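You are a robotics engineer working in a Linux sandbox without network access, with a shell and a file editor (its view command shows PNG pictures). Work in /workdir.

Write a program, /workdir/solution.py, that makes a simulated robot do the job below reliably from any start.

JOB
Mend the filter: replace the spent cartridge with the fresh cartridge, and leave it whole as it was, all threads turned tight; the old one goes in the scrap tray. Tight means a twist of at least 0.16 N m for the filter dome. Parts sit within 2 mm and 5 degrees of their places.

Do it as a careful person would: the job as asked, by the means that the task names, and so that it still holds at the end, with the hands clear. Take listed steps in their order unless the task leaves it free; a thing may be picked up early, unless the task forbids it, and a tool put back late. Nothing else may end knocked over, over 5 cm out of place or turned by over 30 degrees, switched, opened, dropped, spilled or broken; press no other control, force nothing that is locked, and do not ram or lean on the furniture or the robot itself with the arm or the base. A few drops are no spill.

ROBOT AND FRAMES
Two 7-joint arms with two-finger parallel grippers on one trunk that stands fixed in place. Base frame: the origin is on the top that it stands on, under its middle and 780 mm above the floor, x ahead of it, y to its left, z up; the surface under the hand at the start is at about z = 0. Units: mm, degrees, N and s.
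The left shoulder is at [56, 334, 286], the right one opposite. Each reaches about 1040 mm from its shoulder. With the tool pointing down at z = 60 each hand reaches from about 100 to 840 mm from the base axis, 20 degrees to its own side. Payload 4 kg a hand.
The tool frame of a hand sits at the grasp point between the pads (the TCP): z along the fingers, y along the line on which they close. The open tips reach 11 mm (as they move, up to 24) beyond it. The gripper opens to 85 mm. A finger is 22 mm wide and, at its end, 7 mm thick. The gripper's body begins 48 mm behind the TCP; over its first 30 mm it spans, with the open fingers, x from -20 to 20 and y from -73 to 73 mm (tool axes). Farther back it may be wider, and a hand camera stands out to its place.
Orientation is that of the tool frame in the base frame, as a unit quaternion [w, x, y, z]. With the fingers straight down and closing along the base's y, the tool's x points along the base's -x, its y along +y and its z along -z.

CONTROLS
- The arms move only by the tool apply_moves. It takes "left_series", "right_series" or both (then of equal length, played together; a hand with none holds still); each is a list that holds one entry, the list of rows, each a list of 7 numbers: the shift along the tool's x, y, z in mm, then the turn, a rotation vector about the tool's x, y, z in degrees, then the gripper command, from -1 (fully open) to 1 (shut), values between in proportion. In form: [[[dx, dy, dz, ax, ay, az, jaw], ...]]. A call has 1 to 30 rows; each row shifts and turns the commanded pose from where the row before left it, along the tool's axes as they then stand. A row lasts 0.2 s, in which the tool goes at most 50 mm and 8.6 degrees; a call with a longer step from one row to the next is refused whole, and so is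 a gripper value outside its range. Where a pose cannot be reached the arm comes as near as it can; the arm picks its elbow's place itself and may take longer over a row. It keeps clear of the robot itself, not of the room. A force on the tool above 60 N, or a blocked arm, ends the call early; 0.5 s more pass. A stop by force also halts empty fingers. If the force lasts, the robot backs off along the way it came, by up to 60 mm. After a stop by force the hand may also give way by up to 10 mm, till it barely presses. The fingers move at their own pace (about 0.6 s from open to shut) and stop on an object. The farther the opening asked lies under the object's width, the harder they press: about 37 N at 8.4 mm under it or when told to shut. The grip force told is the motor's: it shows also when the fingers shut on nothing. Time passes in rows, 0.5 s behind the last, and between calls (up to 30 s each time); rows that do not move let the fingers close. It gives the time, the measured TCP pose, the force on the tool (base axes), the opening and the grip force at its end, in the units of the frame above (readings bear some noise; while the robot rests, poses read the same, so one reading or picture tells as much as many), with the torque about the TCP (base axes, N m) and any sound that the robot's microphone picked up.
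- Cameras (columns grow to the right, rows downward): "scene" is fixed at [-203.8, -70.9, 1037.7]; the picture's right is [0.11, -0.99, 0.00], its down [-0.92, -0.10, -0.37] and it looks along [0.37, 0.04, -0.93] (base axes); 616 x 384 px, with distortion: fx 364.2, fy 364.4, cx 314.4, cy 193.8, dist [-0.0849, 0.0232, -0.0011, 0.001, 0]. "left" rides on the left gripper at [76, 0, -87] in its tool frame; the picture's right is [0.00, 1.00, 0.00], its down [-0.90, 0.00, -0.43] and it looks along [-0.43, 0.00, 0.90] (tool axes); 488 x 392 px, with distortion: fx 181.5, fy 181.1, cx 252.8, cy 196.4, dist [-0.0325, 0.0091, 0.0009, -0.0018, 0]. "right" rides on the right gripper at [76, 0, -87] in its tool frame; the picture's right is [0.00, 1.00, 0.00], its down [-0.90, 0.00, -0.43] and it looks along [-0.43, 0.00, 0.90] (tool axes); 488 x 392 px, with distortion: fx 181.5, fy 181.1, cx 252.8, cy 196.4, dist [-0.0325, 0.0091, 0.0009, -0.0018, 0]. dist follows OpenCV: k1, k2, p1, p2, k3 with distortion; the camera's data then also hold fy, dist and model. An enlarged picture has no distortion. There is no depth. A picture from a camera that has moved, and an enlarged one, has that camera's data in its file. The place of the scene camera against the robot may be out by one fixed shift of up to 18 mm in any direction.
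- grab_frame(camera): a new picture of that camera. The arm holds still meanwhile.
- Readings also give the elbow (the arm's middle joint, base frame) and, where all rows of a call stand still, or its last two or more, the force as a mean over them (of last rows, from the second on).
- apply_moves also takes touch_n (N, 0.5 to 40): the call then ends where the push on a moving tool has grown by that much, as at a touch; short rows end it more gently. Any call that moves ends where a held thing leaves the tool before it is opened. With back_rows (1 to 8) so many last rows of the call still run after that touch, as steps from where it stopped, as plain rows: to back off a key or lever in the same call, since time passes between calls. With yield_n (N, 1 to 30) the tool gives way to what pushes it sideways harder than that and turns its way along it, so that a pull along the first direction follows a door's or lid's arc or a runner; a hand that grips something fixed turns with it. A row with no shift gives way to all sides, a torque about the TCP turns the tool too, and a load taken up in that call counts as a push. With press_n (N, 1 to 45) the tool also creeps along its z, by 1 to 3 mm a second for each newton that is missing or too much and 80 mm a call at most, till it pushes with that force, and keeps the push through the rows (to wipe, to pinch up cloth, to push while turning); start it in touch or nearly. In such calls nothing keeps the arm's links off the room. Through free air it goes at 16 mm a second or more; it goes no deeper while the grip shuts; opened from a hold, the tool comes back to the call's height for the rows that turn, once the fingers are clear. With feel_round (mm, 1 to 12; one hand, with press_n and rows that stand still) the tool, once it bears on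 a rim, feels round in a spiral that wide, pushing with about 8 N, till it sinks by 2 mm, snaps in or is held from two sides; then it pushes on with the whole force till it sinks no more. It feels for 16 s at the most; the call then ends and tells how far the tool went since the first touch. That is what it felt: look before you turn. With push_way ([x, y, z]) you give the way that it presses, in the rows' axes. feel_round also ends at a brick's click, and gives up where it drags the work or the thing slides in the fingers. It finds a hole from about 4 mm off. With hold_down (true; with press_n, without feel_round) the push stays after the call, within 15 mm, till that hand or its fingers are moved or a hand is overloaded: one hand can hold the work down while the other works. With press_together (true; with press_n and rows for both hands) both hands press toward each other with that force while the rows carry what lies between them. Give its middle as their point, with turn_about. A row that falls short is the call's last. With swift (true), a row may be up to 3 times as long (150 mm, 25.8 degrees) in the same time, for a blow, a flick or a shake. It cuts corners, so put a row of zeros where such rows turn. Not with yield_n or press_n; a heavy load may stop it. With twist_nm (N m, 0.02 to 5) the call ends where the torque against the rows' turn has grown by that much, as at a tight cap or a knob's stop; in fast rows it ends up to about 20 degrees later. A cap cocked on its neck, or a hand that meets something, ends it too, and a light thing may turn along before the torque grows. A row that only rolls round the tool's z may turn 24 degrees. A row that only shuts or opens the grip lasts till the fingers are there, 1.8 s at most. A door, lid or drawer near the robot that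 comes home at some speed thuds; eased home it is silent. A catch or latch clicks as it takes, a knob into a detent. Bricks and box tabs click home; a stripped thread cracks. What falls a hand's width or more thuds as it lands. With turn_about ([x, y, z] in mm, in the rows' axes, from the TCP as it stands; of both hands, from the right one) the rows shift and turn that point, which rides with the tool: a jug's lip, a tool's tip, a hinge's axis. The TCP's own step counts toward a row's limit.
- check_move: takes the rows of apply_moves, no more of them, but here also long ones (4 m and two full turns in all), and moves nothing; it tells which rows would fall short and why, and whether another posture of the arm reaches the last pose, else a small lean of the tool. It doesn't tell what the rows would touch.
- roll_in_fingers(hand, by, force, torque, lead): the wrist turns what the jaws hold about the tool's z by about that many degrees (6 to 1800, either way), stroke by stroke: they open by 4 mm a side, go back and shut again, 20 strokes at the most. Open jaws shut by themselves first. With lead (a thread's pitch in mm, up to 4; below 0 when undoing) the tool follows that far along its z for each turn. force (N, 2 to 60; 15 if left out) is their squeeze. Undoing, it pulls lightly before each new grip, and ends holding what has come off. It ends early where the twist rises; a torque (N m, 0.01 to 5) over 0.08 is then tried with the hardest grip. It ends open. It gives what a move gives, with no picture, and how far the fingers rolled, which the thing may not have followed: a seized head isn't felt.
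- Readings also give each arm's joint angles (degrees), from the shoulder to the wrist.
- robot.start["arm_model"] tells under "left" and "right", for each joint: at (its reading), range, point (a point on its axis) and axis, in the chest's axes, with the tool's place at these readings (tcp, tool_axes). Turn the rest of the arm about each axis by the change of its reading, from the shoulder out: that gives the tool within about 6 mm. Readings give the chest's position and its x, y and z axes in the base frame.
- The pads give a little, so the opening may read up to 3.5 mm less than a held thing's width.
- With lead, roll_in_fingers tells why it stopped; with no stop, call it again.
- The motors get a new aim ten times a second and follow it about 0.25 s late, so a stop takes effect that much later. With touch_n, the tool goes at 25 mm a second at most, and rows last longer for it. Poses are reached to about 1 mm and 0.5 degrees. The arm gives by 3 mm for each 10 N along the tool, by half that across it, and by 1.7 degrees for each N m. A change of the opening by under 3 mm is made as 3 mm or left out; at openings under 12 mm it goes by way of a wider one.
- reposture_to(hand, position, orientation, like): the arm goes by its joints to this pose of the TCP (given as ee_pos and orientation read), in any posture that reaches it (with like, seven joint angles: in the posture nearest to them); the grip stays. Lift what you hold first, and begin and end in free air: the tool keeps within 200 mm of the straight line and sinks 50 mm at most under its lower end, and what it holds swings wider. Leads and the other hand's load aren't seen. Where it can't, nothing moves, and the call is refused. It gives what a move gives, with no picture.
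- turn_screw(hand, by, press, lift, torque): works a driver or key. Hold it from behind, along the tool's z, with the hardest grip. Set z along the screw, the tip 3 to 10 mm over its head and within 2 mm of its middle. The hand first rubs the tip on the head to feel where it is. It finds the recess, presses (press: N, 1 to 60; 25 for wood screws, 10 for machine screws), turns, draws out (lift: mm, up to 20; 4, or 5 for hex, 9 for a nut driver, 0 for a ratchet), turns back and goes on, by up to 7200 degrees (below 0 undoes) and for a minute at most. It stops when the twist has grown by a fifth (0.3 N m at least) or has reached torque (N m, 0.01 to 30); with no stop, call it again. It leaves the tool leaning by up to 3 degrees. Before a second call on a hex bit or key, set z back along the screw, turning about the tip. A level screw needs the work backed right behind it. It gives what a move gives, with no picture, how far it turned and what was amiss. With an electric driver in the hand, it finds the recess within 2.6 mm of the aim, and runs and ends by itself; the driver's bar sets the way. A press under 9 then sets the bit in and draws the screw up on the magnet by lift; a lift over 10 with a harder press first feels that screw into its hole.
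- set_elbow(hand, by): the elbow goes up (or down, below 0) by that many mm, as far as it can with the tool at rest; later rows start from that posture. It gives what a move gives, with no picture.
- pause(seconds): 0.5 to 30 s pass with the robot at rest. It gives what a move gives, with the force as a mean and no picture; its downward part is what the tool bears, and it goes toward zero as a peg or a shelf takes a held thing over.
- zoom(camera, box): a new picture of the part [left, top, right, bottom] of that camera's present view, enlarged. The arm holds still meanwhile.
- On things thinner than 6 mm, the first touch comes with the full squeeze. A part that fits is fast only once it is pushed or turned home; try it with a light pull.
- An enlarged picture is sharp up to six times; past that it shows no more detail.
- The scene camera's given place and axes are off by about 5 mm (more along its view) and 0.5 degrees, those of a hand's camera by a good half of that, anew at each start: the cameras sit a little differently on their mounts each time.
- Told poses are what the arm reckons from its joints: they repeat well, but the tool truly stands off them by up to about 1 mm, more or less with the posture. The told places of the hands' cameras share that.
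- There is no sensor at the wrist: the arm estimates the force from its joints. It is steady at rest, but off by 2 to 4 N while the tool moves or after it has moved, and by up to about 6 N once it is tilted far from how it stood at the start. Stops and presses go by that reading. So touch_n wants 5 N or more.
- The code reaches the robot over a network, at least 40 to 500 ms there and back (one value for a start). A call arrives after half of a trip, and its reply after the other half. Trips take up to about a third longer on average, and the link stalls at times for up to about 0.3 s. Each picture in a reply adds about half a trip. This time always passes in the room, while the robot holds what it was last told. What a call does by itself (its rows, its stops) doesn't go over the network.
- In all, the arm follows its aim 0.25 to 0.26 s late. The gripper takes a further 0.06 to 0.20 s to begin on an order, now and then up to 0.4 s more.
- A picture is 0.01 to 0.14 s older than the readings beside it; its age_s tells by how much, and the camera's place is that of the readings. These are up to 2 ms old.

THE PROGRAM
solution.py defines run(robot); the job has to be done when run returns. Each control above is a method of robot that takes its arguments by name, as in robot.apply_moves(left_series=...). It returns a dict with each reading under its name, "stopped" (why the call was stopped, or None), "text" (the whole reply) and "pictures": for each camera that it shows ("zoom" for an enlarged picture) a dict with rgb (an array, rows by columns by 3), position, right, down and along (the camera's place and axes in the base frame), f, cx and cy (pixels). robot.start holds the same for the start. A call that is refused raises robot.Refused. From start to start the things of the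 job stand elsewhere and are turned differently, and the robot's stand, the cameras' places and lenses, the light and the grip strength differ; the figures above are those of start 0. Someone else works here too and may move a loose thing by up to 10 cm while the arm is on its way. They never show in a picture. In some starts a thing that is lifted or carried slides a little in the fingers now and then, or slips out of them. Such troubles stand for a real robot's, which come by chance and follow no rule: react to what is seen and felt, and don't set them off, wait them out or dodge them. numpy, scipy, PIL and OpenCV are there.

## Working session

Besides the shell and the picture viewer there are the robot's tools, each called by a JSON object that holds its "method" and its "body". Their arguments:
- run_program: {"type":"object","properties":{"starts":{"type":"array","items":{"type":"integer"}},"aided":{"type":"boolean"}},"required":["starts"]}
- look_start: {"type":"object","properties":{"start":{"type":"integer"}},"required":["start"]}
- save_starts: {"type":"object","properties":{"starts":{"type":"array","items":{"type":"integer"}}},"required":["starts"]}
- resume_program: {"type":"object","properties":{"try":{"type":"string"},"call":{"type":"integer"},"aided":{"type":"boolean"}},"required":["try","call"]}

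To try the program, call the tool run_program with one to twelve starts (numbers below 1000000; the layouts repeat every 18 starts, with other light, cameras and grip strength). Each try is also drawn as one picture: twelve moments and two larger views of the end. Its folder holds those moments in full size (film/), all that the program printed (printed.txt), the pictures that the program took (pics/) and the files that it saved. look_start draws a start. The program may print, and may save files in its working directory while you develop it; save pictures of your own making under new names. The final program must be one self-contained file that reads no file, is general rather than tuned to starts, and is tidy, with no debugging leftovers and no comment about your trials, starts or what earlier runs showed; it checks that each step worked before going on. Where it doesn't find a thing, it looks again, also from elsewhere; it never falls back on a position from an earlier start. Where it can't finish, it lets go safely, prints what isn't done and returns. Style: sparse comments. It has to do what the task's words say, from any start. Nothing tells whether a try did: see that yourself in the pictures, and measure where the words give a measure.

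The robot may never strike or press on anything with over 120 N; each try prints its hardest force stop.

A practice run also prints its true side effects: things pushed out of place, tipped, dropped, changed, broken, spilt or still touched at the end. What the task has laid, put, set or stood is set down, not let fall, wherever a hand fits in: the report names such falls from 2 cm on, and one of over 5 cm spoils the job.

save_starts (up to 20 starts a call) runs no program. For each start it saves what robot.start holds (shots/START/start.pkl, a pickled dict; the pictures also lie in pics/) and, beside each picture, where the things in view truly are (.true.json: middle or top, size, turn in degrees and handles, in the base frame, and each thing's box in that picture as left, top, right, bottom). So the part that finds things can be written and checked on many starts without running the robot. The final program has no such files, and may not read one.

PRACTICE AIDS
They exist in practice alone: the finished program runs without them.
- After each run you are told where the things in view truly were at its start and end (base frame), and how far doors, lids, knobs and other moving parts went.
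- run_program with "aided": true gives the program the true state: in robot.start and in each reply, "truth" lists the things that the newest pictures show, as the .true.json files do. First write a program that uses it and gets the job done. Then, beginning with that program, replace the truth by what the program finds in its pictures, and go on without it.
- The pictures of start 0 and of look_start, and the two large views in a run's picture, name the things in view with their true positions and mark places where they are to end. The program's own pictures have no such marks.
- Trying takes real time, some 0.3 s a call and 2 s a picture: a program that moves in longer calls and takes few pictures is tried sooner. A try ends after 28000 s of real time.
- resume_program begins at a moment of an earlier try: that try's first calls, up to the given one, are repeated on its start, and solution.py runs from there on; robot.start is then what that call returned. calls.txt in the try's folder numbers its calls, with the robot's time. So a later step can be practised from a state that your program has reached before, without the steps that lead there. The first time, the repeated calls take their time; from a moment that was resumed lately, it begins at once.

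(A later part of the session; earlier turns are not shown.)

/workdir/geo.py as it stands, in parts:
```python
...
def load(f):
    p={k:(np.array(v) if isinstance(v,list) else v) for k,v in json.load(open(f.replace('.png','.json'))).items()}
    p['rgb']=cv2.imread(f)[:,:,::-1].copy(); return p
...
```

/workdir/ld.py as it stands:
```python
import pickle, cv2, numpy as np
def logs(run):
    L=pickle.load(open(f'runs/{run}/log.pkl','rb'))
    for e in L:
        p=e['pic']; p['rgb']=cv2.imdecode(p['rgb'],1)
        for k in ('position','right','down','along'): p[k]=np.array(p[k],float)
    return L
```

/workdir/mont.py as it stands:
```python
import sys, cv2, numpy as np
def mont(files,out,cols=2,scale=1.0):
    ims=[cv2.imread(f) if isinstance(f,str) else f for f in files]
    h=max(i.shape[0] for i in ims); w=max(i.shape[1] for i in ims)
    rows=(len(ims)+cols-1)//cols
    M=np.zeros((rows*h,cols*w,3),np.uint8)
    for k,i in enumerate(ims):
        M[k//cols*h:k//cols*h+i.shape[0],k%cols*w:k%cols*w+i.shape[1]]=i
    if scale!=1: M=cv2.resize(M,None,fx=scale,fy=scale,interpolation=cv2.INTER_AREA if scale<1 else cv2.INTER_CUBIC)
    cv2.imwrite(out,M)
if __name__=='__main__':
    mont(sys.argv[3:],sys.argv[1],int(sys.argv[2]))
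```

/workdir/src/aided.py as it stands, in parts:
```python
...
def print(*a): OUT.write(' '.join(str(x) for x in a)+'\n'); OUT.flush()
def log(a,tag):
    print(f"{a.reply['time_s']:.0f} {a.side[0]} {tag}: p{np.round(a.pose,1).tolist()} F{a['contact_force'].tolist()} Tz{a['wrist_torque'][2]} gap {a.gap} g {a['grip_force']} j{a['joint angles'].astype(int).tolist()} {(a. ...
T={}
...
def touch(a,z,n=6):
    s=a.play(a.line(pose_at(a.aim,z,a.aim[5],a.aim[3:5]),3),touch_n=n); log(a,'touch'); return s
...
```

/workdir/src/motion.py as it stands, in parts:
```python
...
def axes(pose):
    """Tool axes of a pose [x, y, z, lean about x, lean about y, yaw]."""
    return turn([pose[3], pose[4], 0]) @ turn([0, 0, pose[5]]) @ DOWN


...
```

View /workdir/m1.png

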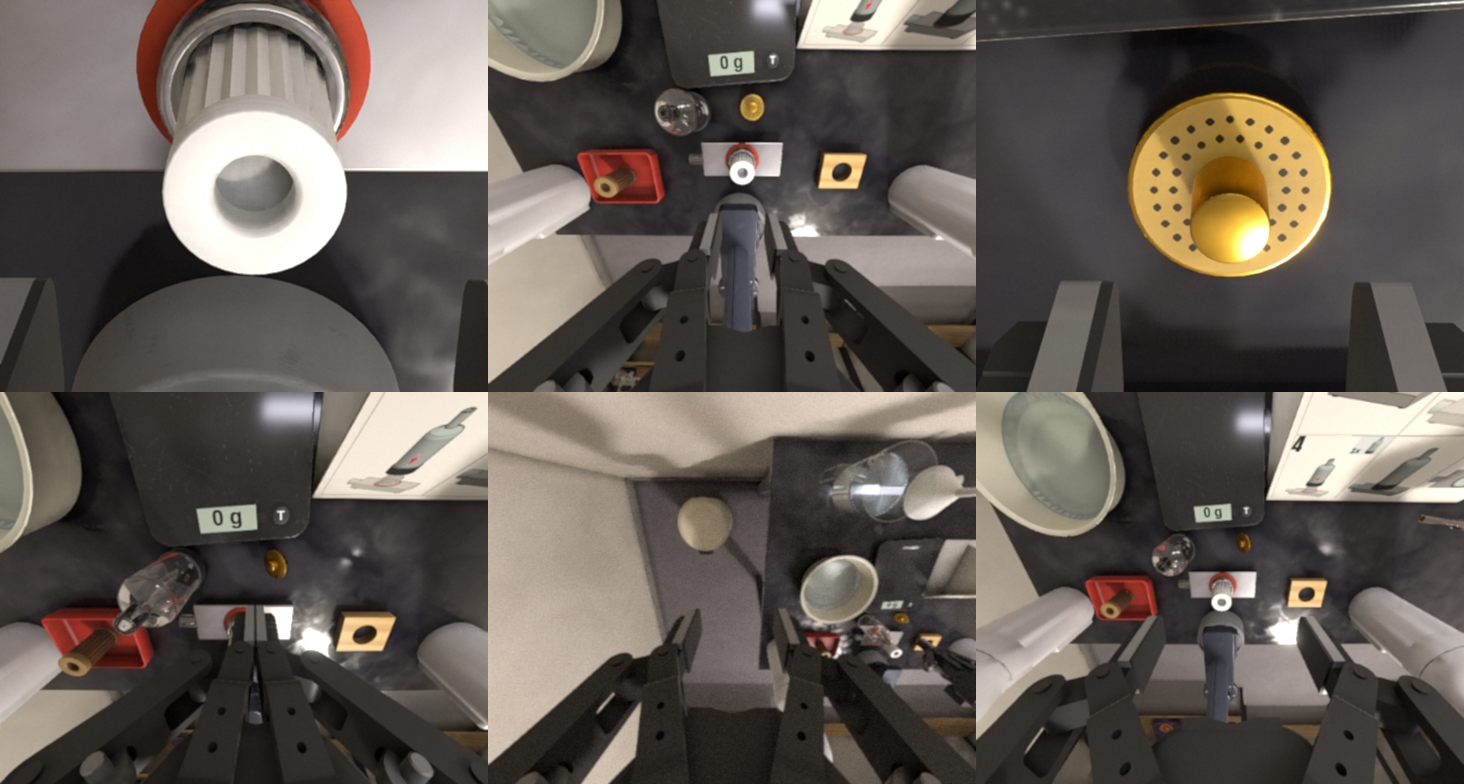

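```bash
cd /workdir && for s in 18 19 23 25 27 28 29 30 31 32 34 35; do echo $s $(grep -E "elbow" runs/016_start$s/log.txt | grep -v "^left\|^right" | sed 's/.* \([lr]\) elbow: p\[\([0-9]*\).*j\(\[.*\]\)/\1\2 \3/'); done; cat kin.py; python3 - <<'E'
import pickle,numpy as np
for s in range(18):
    S=pickle.load(open(f'shots/{s}/start.pkl','rb'))
    print(s,S['left_ee_pos'],S['left_elbow'],S['right_ee_pos'],S['right_elbow'],S['left_orientation'],S['right_orientation'])
print(S['arm_model']['right'])
E
```

```text
18 l450 [125, -16, 134, 74, 11, 93, 11] r129 [47, 7, -33, 101, 4, 72, -82] TROUBLE Trouble("the right arm fell short of its goalright_joint angles: [67.3, 41.7, -35.6, 79.4, 24.8, 66.7, -105.8]\nright_elbow: [173.1, -76.9, 603.0]\nright hand out of reach, approached as far as the arm can: row 6 (row 6: the arm would meet the other arm; short by 9.0 mm and 0.0 degrees)\nright joints allow a turn about the tool's z of: [0.0, 0.0]\nchest position: [-0.1, -0.0, 285.8]\nchest axes: [[1.0, 0.0, 0.0], [0.0, 1.0, 0.0], [0.0, 0.0, 1.0]]")
19 l450 [-23, 13, -4, 73, 1, 92, 19] r129 [39, 8, -44, 101, 6, 72, -84] r117 [56, 13, -27, 115, 7, 53, -88] r450 [0, 14, 28, 74, -6, 93, 26] l450 [-23, 14, -5, 73, 1, 92, 18] r149 [47, 5, -29, 88, 2, 87, -77]
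23 l449 [-18, 13, 2, 73, 0, 92, 20] r130 [42, 7, -39, 101, 5, 72, -83] r116 [59, 12, -24, 115, 6, 53, -86] r450 [3, 14, 32, 74, -7, 93, 27] l449 [-16, 13, 5, 73, -1, 92, 21] r149 [50, 5, -26, 88, 2, 87, -77]
25 l450 [-18, 13, 2, 73, 0, 93, 20] r130 [35, 8, -48, 101, 7, 72, -85] r117 [61, 12, -21, 115, 5, 53, -85]
27 l449 [-7, 13, 17, 73, -4, 92, 24] r130 [35, 9, -49, 101, 7, 72, -85] r116 [57, 12, -26, 115, 7, 53, -87] r450 [0, 14, 28, 74, -6, 93, 26] l450 [-12, 13, 10, 73, -2, 92, 22] r150 [47, 5, -30, 88, 2, 86, -77]
28 l449 [-16, 13, 4, 73, -1, 93, 21] r129 [-76, -6, -147, 101, -3, 72, -69] r117 [-87, -11, -160, 115, -5, 53, -69] r448 [-25, 14, -7, 73, 1, 92, 18] l450 [-24, 14, -7, 73, 1, 92, 18] r149 [21, 9, -62, 87, 8, 87, -84]
29 l450 [-14, 13, 6, 73, -1, 93, 21] r130 [31, 10, -53, 101, 8, 72, -86] r116 [65, 11, -16, 115, 4, 53, -85] r451 [7, 15, 38, 74, -9, 93, 29] l450 [-19, 13, 0, 73, 0, 93, 19] r150 [55, 4, -20, 88, 1, 87, -76]
30 l450 [-38, 15, -25, 72, 6, 93, 13] r130 [40, 8, -43, 101, 6, 72, -84] r116 [55, 13, -28, 115, 7, 53, -88] r450 [0, 14, 27, 74, -6, 93, 26] l451 [-49, 18, -45, 72, 13, 94, 7] r149 [46, 5, -30, 88, 2, 87, -77]
31 l450 [-15, 13, 5, 73, -1, 93, 21] r129 [39, 8, -43, 101, 6, 72, -84] r117 [62, 12, -20, 115, 5, 53, -85] r450 [5, 14, 34, 74, -8, 93, 28] l450 [-12, 13, 9, 73, -2, 92, 22] r150 [52, 4, -24, 88, 2, 87, -76]
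32 l449 [-17, 13, 3, 73, 0, 92, 20] r129 [36, 8, -46, 101, 6, 72, -85] r117 [55, 13, -29, 115, 8, 53, -89] r451 [0, 14, 28, 73, -6, 93, 27] l449 [-16, 13, 5, 73, -1, 92, 20] r149 [47, 5, -30, 88, 2, 87, -77]
34 l449 [-25, 14, -7, 73, 1, 92, 18] r130 [55, 6, -25, 101, 2, 72, -80] r117 [70, 11, -11, 115, 3, 53, -82] r450 [-6, 13, 19, 73, -4, 93, 24] l450 [-23, 13, -4, 73, 1, 92, 18] r149 [40, 6, -38, 88, 3, 87, -78]
35 l449 [4, 14, 34, 74, -8, 93, 28] r130 [67, 5, -11, 102, 1, 72, -79] r116 [56, 12, -27, 115, 7, 53, -88]
import numpy as np, pickle
from scipy.spatial.transform import Rotation as Rot
from scipy.optimize import least_squares
st=pickle.load(open('/workdir/shots/0/start.pkl','rb'))
def fk(h,q,st=st):
    m=st['arm_model'][h]; R=np.eye(3); t=np.array(st['chest position'],float); pts=[];axs=[]
    for a,p,d in zip(m['axis'],m['point'],np.radians(np.array(q)-m['at'])):
        a=np.array(a)/np.linalg.norm(a); p=np.array(p); pts.append(R@p+t); axs.append(R@a)
        Q=Rot.from_rotvec(a*d).as_matrix(); t=t+R@(p-Q@p); R=R@Q
    return R@m['tcp']+t, R@np.array(m['tool_axes']).T, np.array(pts), np.array(axs)
if __name__=='__main__':
    print(fk('right',[65,24,-18,124,13,33,-133])[:3])
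    print(fk('right',[30, 54, -82, 123, 62, 65, 116])[:2])
0 [455.4, 296.8, 320.5] [237.0, 522.0, 616.1] [447.3, -105.5, 307.8] [218.9, -312.9, 675.1] [0.002, 0.001, 1.0, 0.002] [0.0, 0.0, 1.0, 0.0]
1 [476.0, 261.1, 262.3] [200.1, 361.9, 682.1] [429.1, -166.3, 321.5] [184.0, -355.9, 687.1] [-0.001, -0.002, 1.0, -0.001] [0.0, 0.001, 1.0, 0.0]
2 [447.7, 105.6, 321.6] [208.1, 303.9, 679.1] [488.2, -238.9, 248.8] [251.1, -424.9, 649.0] [0.0, 0.0, 1.0, 0.0] [0.001, 0.001, 1.0, 0.0]
3 [398.9, 229.1, 310.1] [208.0, 477.0, 651.0] [437.6, -141.8, 311.3] [201.0, -339.0, 682.0] [0.0, 0.0, 1.0, 0.0] [-0.001, 0.001, 1.0, 0.0]
4 [414.0, 199.9, 290.5] [151.8, 345.0, 696.1] [488.2, -238.8, 257.1] [250.0, -427.0, 648.8] [0.0, 0.001, 1.0, 0.0] [0.0, 0.001, 1.0, 0.0]
5 [430.3, 162.8, 346.6] [171.0, 336.9, 692.1] [490.9, -233.1, 275.1] [253.1, -430.1, 646.0] [0.001, 0.0, 1.0, 0.0] [0.001, 0.0, 1.0, 0.001]
6 [486.5, 573.9, 249.9] [264.0, 371.0, 651.0] [376.4, 12.2, 329.5] [169.2, -222.0, 677.9] [0.0, 0.001, 1.0, 0.0] [0.0, 0.001, 1.0, 0.001]
7 [417.7, 194.3, 278.7] [163.0, 346.9, 693.0] [430.7, -160.1, 335.9] [186.1, -354.0, 686.9] [0.001, -0.001, 1.0, 0.0] [0.0, -0.001, 1.0, 0.001]
8 [437.0, 142.2, 252.9] [218.9, 338.0, 675.9] [481.3, -252.4, 274.0] [250.1, -458.0, 639.0] [0.0, 0.0, 1.0, 0.0] [0.0, 0.0, 1.0, 0.001]
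9 [366.5, 85.5, 337.9] [141.0, 299.1, 698.0] [467.1, -278.0, 345.1] [215.9, -467.9, 651.0] [0.0, 0.0, 1.0, 0.0] [0.0, 0.0, 1.0, 0.0]
10 [422.4, 181.9, 347.9] [151.0, 336.9, 697.0] [414.6, -198.5, 334.5] [173.8, -398.1, 684.9] [0.0, 0.0, 1.0, 0.0] [0.001, 0.0, 1.0, 0.001]
11 [440.6, 133.1, 265.8] [207.9, 318.1, 678.8] [414.5, -198.5, 335.0] [189.0, -414.9, 676.9] [0.0, 0.0, 1.0, 0.0] [0.0, 0.001, 1.0, 0.001]
12 [520.6, 251.8, 265.9] [297.0, 470.0, 603.9] [443.2, -122.3, 270.5] [222.1, -326.0, 674.0] [0.0, 0.0, 1.0, 0.0] [0.001, 0.0, 1.0, 0.0]
13 [430.5, 161.5, 267.6] [200.0, 348.1, 682.0] [426.2, -172.4, 351.1] [174.0, -358.0, 690.0] [-0.001, 0.0, 1.0, 0.0] [0.001, 0.0, 1.0, 0.001]
14 [483.7, 247.5, 331.9] [209.1, 398.1, 674.1] [437.3, -142.6, 355.4] [190.2, -335.9, 686.0] [0.0, 0.0, 1.0, 0.0] [0.001, -0.001, 1.0, 0.0]
15 [361.7, 104.3, 356.9] [130.1, 314.0, 700.0] [480.8, -253.5, 317.9] [248.1, -465.1, 637.0] [0.001, 0.0, 1.0, 0.001] [0.001, 0.0, 1.0, 0.0]
16 [469.7, 274.0, 261.0] [234.0, 470.9, 642.8] [449.9, -95.3, 277.2] [231.8, -307.0, 668.8] [0.001, -0.002, 1.0, -0.001] [0.0, 0.0, 1.0, 0.0]
17 [435.7, 324.9, 337.2] [188.9, 520.1, 638.8] [372.4, -53.9, 331.3] [154.1, -275.1, 691.9] [0.0, -0.001, 1.0, 0.0] [0.0, 0.0, 1.0, 0.0]
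{'at': [33.16, 15.18, -10.85, 84.53, 2.86, 80.52, 135.88], 'range': [[-175.0, 175.0], [-126.0, 126.0], [-175.0, 175.0], [2.0, 145.0], [-175.0, 175.0], [-117.0, 117.0], [-175.0, 175.0]], 'point': [[60.0, -330.0, -128.3], [62.9, -334.5, 0.0], [112.5, -309.7, 203.1], [154.3, -275.0, 406.4], [297.5, -127.3, 372.6], [372.4, -54.4, 355.2], [372.4, -54.2, 187.7]], 'axis': [[0.0, 0.0, 1.0], [-0.547, 0.8372, 0.0], [-0.2192, -0.1432, -0.9651], [-0.6892, 0.7229, 0.0493], [-0.7083, -0.6865, 0.164], [-0.696, 0.7181, 0.0], [-0.0004, -0.0004, 1.0]], 'slides': [False, False, False, False, False, False, False], 'tcp': [372.4, -54.1, 45.7], 'tool_axes': [[-1.0, 0.0003, -0.0004], [0.0003, 1.0, 0.0004], [0.0004, 0.0004, -1.0]]}
```

View /workdir/runs/016_start27/film.png

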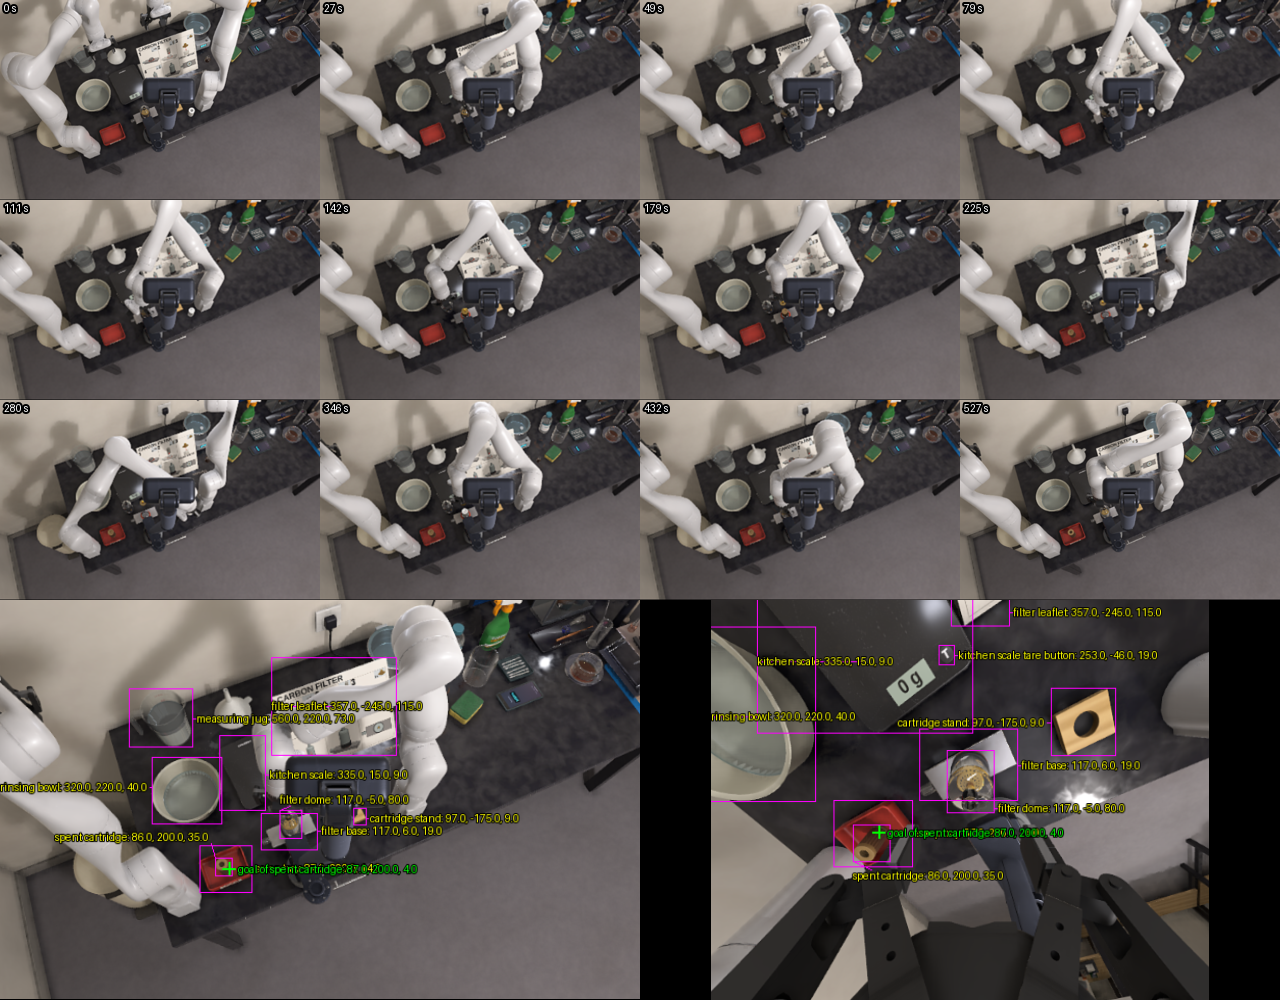

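```bash
cd /workdir && mkdir -p dev && cat > src/a_head.py <<'E'
"""Replace the spent cartridge of a screw-dome filter, using the hand cameras and touch.

A pose is [x, y, z, roll, pitch, heading] of the TCP: the heading is the side on which the
camera rides, and a positive pitch leans the hand over toward that side.
"""
from itertools import product

import cv2
import numpy as np
from scipy.optimize import least_squares
from scipy.spatial.transform import Rotation

UP = np.array([0., 0., 1.])


class Trouble(Exception):
    pass


class Slipped(Trouble):
    pass


def turn(vector):
    return Rotation.from_rotvec(vector, degrees=True).as_matrix()


def unit(v):
    return v / np.maximum(np.linalg.norm(v, axis=-1, keepdims=True), 1e-9)


def level(degrees):
    a = np.radians(degrees)
    return np.stack([np.cos(a), np.sin(a), 0 * a], -1)


def bearing(v):
    return np.degrees(np.arctan2(v[1], v[0]))


def wrap(degrees):
    return (degrees + 180) % 360 - 180


def tilt(axis):
    return np.degrees(np.arccos(np.clip(axis[2], -1, 1)))


def apart(a, b):
    return float(np.hypot(a[0] - b[0], a[1] - b[1]))


def lattice(centre, half, step):
    ticks = np.arange(-(half // step), half // step + 1) * step
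    x, y = np.meshgrid(ticks, ticks, indexing='ij')
    return np.stack([x, y, 0 * x], -1) + centre
E
cat > src/b_view.py <<'E'


# ---- pictures ----

class View:
    """A picture with its camera; mount corrects the camera's told place and axes."""

    def __init__(self, picture, mount):
        self.picture, self.mount = picture, mount
        self.rgb = np.asarray(picture['rgb'], np.float32)
        self.told = np.array([picture[k] for k in ('right', 'down', 'along')], float).T
        self.eye = picture['position'] + self.told @ mount[:3]
        tone = cv2.GaussianBlur(np.log(self.rgb + 40), (0, 0), .7 if 'dist' in picture else 1.)
        gx, gy = cv2.Sobel(tone, -1, 1, 0, scale=1 / 8), cv2.Sobel(tone, -1, 0, 1, scale=1 / 8)
        self.slope = np.dstack([gx.mean(2), gy.mean(2)])
        self.tensor = np.dstack([(gx * gx - gy * gy).mean(2), 2 * (gx * gy).mean(2)])
        self.energy = (gx * gx + gy * gy).mean(2)
        self.grain = self.tensor / (self.energy + 4 * np.median(self.energy) + 3e-4)[..., None]
        self.hsv = cv2.cvtColor(cv2.GaussianBlur(self.rgb / 255, (0, 0), .8), cv2.COLOR_RGB2HSV)

    def project(self, points, mount=None):
        p, mount = self.picture, self.mount if mount is None else mount
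        q = ((points - np.asarray(p['position'])) @ self.told - mount[:3]) @ turn(mount[3:])
        depth = np.maximum(q[..., 2], 1.)
        x, y = np.clip(q[..., 0] / depth, -3, 3), np.clip(q[..., 1] / depth, -3, 3)
        if 'dist' in p:
            k1, k2, p1, p2, k3 = p['dist']
            r2 = x * x + y * y
            s = 1 + r2 * (k1 + r2 * (k2 + r2 * k3))
            x, y = x * s + 2 * p1 * x * y + p2 * (r2 + 2 * x * x), y * s + p1 * (r2 + 2 * y * y) + 2 * p2 * x * y
        return np.stack([p['cx'] + p['f'] * x, p['cy'] + p.get('fy', p['f']) * y], -1)

    def scale(self, point):
        """Pixels to the millimetre at a point."""
        return self.picture['f'] / max((point - self.eye) @ self.told[:, 2], 1.)

    def shows(self, pixels):
        return np.all((pixels > 1) & (pixels < np.array(self.rgb.shape[1::-1]) - 2), -1)

    def read(self, image, pixels):
        flat = pixels.reshape(-1, 2).astype(np.float32)
        table = np.resize(flat, (len(flat) // 1024 + 1, 1024, 2))
        values = cv2.remap(np.asarray(image, np.float32), table, None, cv2.INTER_LINEAR)
        return values.reshape(-1, *image.shape[2:])[:len(flat)].reshape(pixels.shape[:-1] + image.shape[2:])

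    def normals(self, points, tangents):
        pixels = self.project(points)
        along = unit(self.project(points + tangents * .5) - pixels)
        return pixels, along[..., ::-1] * (1, -1)

    def agreement(self, points, tangents, shifts, slack):
        """For each shift of an outline, how well the picture's edges run along it (0 to 1)."""
        n = self.normals(points + shifts.mean(0), tangents)[1]
        field = self.read(self.softened(slack), self.project(points + shifts[:, None]))
        return (field * doubled(n)).sum(-1).mean(-1)

    def softened(self, slack):
        return cv2.GaussianBlur(self.grain, (0, 0), slack)

    def edges(self, points, tangents, reach, rising=False):
        """The strongest edge across each outline point: pixel, normal and weight."""
        pixels, n = self.normals(points, tangents)
        offsets = np.linspace(-1, 1, 25) * max(reach * self.scale(points.mean(0)), 1.5)
        probes = pixels[:, None] + n[:, None] * offsets[:, None]
        if rising:
            strength = (self.read(self.slope, probes) * n[:, None]).sum(-1)
        else:
            strength = np.sqrt(np.maximum((self.read(self.tensor, probes) * doubled(n)[:, None]).sum(-1), 0))
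        rows = np.arange(len(points))
        best = np.argmax(strength * np.exp(-.7 * (offsets / offsets[-1]) ** 2), 1).clip(1, 23)
        a, b, c = (strength[rows, best + k] for k in (-1, 0, 1))
        peak = offsets[best] + (offsets[1] - offsets[0]) * np.clip((c - a) / np.maximum(4 * b - 2 * a - 2 * c, 1e-9), -2, 2)
        found = pixels + n * peak[:, None]
        weight = (self.read(self.grain, found) * doubled(n)).sum(-1).clip(0, 1)
        return found, n, weight * self.shows(found) * (b > 0)


def doubled(n):
    return np.stack([n[..., 0] ** 2 - n[..., 1] ** 2, 2 * n[..., 0] * n[..., 1]], -1)


def brass(hsv):
    return (np.abs(hsv[..., 0] - 42) < 18) & (hsv[..., 1] > .33) & (hsv[..., 2] > .2)


def red(hsv):
    return (np.abs(wrap(hsv[..., 0] - 2)) < 17) & (hsv[..., 1] > .42) & (hsv[..., 2] > .15)


def white(hsv):
    return (hsv[..., 1] < .27) & (hsv[..., 2] > .36)


def brown(hsv):
    return (np.abs(hsv[..., 0] - 26) < 18) & (hsv[..., 1] > .22) & (hsv[..., 2] > .1)
E
cat > dev/common.py <<'E'
import sys, glob, pickle, cv2, numpy as np
sys.path.insert(0,'/workdir')
from ld import logs
from mont import mont
def source(*names):
    return ''.join(open(f).read() for f in sorted(glob.glob('/workdir/src/?_*.py')) if not names or f.split('/')[-1][0] in names)
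RUNS=[r.split('/')[-2] for r in sorted(glob.glob('/workdir/runs/01[456]_*/log.pkl'))]
def draw(v,pts,s=2,col=(0,255,0),im=None):
    if im is None: im=cv2.resize(v.rgb[:,:,::-1].astype(np.uint8),None,fx=s,fy=s,interpolation=cv2.INTER_CUBIC)
    for u in (v.project(np.array(pts))+.5)*s-.5:
        cv2.circle(im,(int(u[0]*16),int(u[1]*16)),14,col,-1,cv2.LINE_AA,4)
    return im
E
cat > dev/t1.py <<'E'
from common import *
exec(source('a','b'))
def rect(c,yaw,L=65,W=28,z=18):
    pts=[];tan=[]
    for k,(a,b) in enumerate(((L,W),(W,L),(L,W),(W,L))):
        out,along=level(yaw+90*k),level(yaw+90*k+90)
        for s in np.arange(-b+3,b-2,3.):
            pts.append(out*a+along*s); tan.append(along)
    return np.array(pts)+[c[0],c[1],z],np.array(tan)
def hidden(P,eye,c):
    t=np.arange(0,200,2.)[:,None,None]; Q=P+unit(eye-P)*t
    return ((np.hypot(Q[...,0]-c[0],Q[...,1]-c[1])<30)&(Q[...,2]<125)).any(0)
for r in RUNS:
    L=logs(r)
    es=[e for e in L if e['tag']=='base' and e['side']=='right']
    x=np.r_[117,-5,90,np.zeros(6),65,28]
    for reach in (7,3,1.5,1):
        obs=[]
        for e in es:
            v=View(e['pic'],x[3:9]); P,T=rect(x[:2],x[2],x[9],x[10]); ok=~hidden(P,v.eye,x[:2])
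            f,n,w=v.edges(P[ok],T[ok],reach,True); obs.append((v,ok,f,n,w))
        def res(x,pr=True):
            P,_=rect(x[:2],x[2]); 
            P=P+np.where(np.abs((P-[x[0],x[1],18])@level(x[2]))[:,None]>64.9,np.sign((P-[x[0],x[1],18])@level(x[2]))[:,None]*level(x[2])*(x[9]-65),np.sign((P-[x[0],x[1],18])@level(x[2]+90))[:,None]*level(x[2]+90)*(x[10]-28))
            return np.concatenate([((v.project(P[ok],x[3:9])-f)*n).sum(1)*w/v.scale(P[0]) for v,ok,f,n,w in obs]+([x[3:6]/3*.3,x[6:9]/.35*.3] if pr else []))
        def rect(c,yaw,L=65,W=28,z=18):
            pts=[];tan=[]
            for k,(a,b) in enumerate(((L,28),(W,65),(L,28),(W,65))):
                out,along=level(yaw+90*k),level(yaw+90*k+90)
                s=np.arange(-b+3,b-2,3.)[:,None]
                pts.append(out*a+along*s); tan.append(along+0*s)
            return np.vstack(pts)+[c[0],c[1],z],np.vstack(tan)
        x=least_squares(res,x,loss='soft_l1',f_scale=reach*.25).x
    print(r,np.round(x,2),np.round(np.median(np.abs(res(x,False))),2),np.round(np.mean(np.concatenate([o[4] for o in obs])),2))
ims=[draw(View(e['pic'],x[3:9]),rect(x[:2],x[2],x[9],x[10])[0],1) for e in es]; mont(ims,'/workdir/m1.png',2,1)
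E
cd dev && python3 t1.py 2>&1 | sed 's/  */ /g'
```

```text
Traceback (most recent call last):
 File "/workdir/dev/t1.py", line 14, in <module>
 L=logs(r)
 File "/workdir/ld.py", line 3, in logs
 L=pickle.load(open(f'runs/{run}/log.pkl','rb'))
 ~~~~^^^^^^^^^^^^^^^^^^^^^^^^^^^^
FileNotFoundError: [Errno 2] No such file or directory: 'runs/014_start2/log.pkl'
```

```bash
cd /workdir && sed -i "s#f'runs/#f'/workdir/runs/#" ld.py && cd dev && sed -i '1a np.set_printoptions(linewidth=200,suppress=True)' t1.py && python3 t1.py 2>&1 | sed 's/  */ /g'
```

```text
014_start2 [118.6 -4.62 89.64 -3.23 2.48 -1.01 0.58 0.19 0.13 64.45 27.61] 0.1 0.98
014_start3 [117.03 -3.32 89.75 -1.57 2.85 1.19 0.38 0.13 0.13 64.73 27.65] 0.08 0.98
015_start15 [118.22 -4.77 90. -0.25 1.87 -5.39 0.24 0.05 0.02 65.44 28.05] 0.1 0.98
015_start3 [117.18 -3.35 89.78 -1.02 3.05 0.82 0.39 0.04 0.04 64.74 27.69] 0.09 0.98
015_start4 [116.37 -4.27 89.68 -0.73 2.71 1.42 0.01 0.21 0.12 65.26 28. ] 0.1 0.96
015_start6 [115.7 -5.58 89.7 -1.89 2.45 -2.49 -0.02 0.04 0.05 64.11 27.42] 0.08 0.99
015_start8 [118.19 -6.26 90.19 -1.17 0.63 -1.23 -0.02 -0.12 0.01 65.51 28.13] 0.09 0.98
016_start19 [118.97 -5.42 89.78 -2.49 3.87 -3.84 0.01 -0.06 0.06 63.91 27.23] 0.08 0.98
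016_start23 [117.31 -6.38 89.96 -1.8 -2.34 3.48 0.08 0.05 0.07 64.4 27.56] 0.08 0.98
016_start25 [116.44 -6.95 89.97 0.16 -2.25 -3.42 -0. 0.03 0.04 64.31 27.51] 0.08 0.98
016_start27 [116.62 -4.35 89.69 -2.33 0.74 -1.68 -0.12 0.21 0.25 63.97 27.29] 0.11 0.98
016_start28 [118.24 -6.07 90.19 2.77 4.57 -1.15 0.37 0.01 -0.02 63.78 27.35] 0.11 0.98
016_start29 [118.55 -4.56 89.57 1.86 3.75 -4.19 0.53 0.07 0.04 63.53 27.04] 0.12 0.99
016_start30 [116.39 -5.36 89.71 1.05 1.18 0.31 0.12 0.08 -0.04 63.27 27.12] 0.09 0.99
016_start31 [118.19 -4.1 90.26 -2.03 0.01 -1.8 -0.22 0.19 0.13 64.57 27.58] 0.09 0.98
016_start32 [118.09 -3.8 89.74 -2.29 3.44 0.26 0.08 0.05 0.1 65.39 28.06] 0.08 0.97
016_start34 [116.71 -3.63 90.06 -3.34 4.25 -3.46 -0.1 0.42 0.12 65.27 27.94] 0.1 0.97
016_start35 [116.02 -5.4 89.92 -2.04 0.83 -1.49 0.46 0.05 0.08 63.05 27.05] 0.13 0.98
```

```bash
cd /workdir/dev && cat > t2.py <<'E'
from common import *
np.set_printoptions(linewidth=200,suppress=True)
exec(source('a','b'))
def rect(c,yaw,L=65,W=28,z=18):
    pts=[];tan=[]
    for k,(a,b) in enumerate(((L,28),(W,65),(L,28),(W,65))):
        out,along=level(yaw+90*k),level(yaw+90*k+90)
        s=np.arange(-b+3,b-2,3.)[:,None]
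        pts.append(out*a+along*s); tan.append(along+0*s)
    return np.vstack(pts)+[c[0],c[1],z],np.vstack(tan)
def hidden(P,eye,c):
    t=np.arange(0,200,2.)[:,None,None]; Q=P+unit(eye-P)*t
    return ((np.hypot(Q[...,0]-c[0],Q[...,1]-c[1])<30)&(Q[...,2]<125)).any(0)
for r in RUNS[:12]:
    L=logs(r)
    es=[e for e in L if e['tag']=='base' and e['side']=='right']
    out=[]
    for e in es:
        x=np.r_[117,-5,90,18]
        v=View(e['pic'],np.zeros(6))
        for reach in (8,3,1.5,1):
            P,T=rect(x[:2],x[2],z=x[3]); ok=~hidden(P,v.eye,x[:2]); f,n,w=v.edges(P[ok],T[ok],reach,True)
            x=least_squares(lambda x:((v.project(rect(x[:2],x[2],z=x[3])[0][ok])-f)*n).sum(1)*w/v.scale(P[0]),x,loss='soft_l1',f_scale=reach*.25).x
        out.append(x-[117,-5,90,18])
    print(r,*[np.round(o,1) for o in out],np.round(np.mean([out[1],out[3]],0),1))
print([ (e['pose'].round(1),e['pic']['f'],e['pic']['cx'],e['pic']['cy']) for e in es])
E
python3 t2.py 2>&1 | sed 's/  */ /g'
```

```text
014_start2 [-0.5 -1.6 -0.3 -3.9] [-1. 1.2 -0.4 -5.1] [ 0.6 -2.3 -0.3 -3.7] [ 4.2 -0.5 -0.3 -4.3] [ 1.6 0.4 -0.3 -4.7]
014_start3 [ 0.6 0.9 -0.1 -1.6] [-0.4 0.4 -0.6 -3.4] [ 1. 1.1 -0.2 -1.3] [ 0.8 3. -0.1 -2.4] [ 0.2 1.7 -0.4 -2.9]
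015_start15 [-0.3 0.3 0. -3.4] [ 0.9 1.5 -0.2 -5.8] [-0.1 -0.1 -0.1 -3.7] [ 1.6 -0.9 -0. -5.3] [ 1.2 0.3 -0.1 -5.5]
015_start3 [ 0.8 0.8 -0.1 -1.7] [-0.3 0.4 -0.5 -3.6] [ 1.3 1.1 -0.2 -1.2] [ 0.8 2.9 -0.2 -2.7] [ 0.3 1.7 -0.4 -3.2]
015_start4 [ 2.6 1.2 -0.2 1. ] [ 0.5 -2.4 -0.4 -0.2] [ 2.3 2. -0.3 0.9] [-1.6 3.9 -0.2 0.2] [-0.6 0.7 -0.3 -0. ]
015_start6 [-1.3 -2.2 -0.3 -7.8] [-2.8 -1.2 -0.5 -8.4] [-1. -2.2 -0.4 -7.2] [ 0.5 -0. -0.3 -9.3] [-1.2 -0.6 -0.4 -8.9]
015_start8 [ 1.9 -3.1 0.3 0.9] [-0.2 -2.3 0. -0.2] [ 2.4 -2.8 0.2 0.8] [ 2.7 -0.2 0.3 -0.5] [ 1.2 -1.3 0.1 -0.3]
016_start19 [ 2.2 -3.3 -0.2 -10.6] [ -0.5 -1.6 -0.4 -12.4] [ 2.8 -3. -0.2 -10.3] [ 4.8 0.9 -0.2 -11.3] [ 2.1 -0.4 -0.3 -11.9]
016_start23 [-1.6 -2.8 0. 1.1] [-1.5 -0.1 -0.3 -0.4] [-1.1 -3.3 -0. 1.8] [ 2.3 -2.7 -0. 1. ] [ 0.4 -1.4 -0.2 0.3]
016_start25 [-5. -1.5 -0. -5.4] [-1.4 2.5 -0. -6.4] [-5.1 -3. -0.1 -5.2] [ 0.3 -6.2 -0. -7.2] [-0.5 -1.9 -0. -6.8]
016_start27 [-1.2 -0.2 -0.1 -7.3] [-1.7 1.2 -0.3 -9.3] [-1.2 -0.9 -0.1 -7. ] [ 1.2 0.3 0. -8. ] [-0.2 0.7 -0.2 -8.6]
016_start28 [ 1.4 1.8 0.2 -8.6] [ 4.3 -0.8 -0.1 -9.1] [ 0.8 1.5 0.2 -8.2] [-1.7 -1. 0. -8. ] [ 1.3 -0.9 -0. -8.5]
[(array([ 117.7, -5.1, 230.1, 0.2, 0.1, -180.3]), 780.1, 242.2, 354.6), (array([ 117.3, -4.5, 185.2, 0.3, 0. , -255. ]), 674.6, 244.2, 306.9), (array([ 116.9, -4.5, 184.8, -0.1, 0.2, -165.1]), 674.6, 244.2, 306.9), (array([116.5, -4.7, 185.1, 0. , -0.2, -74.9]), 675.1, 244.2, 303.4)]
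```

```bash
cd /workdir/dev && cat > t3.py <<'E'
from common import *
L=logs('016_start27')
g=lambda t,k=0:[e for e in L if e['tag']==t][k]['pic']['rgb'][:,:,::-1]
mont([g('dome parked'),g('base',2),g('dome held',1),g('empty')],'/workdir/m1.png',2,1.7)
E
python3 t3.py
```

```text
(no output)
```

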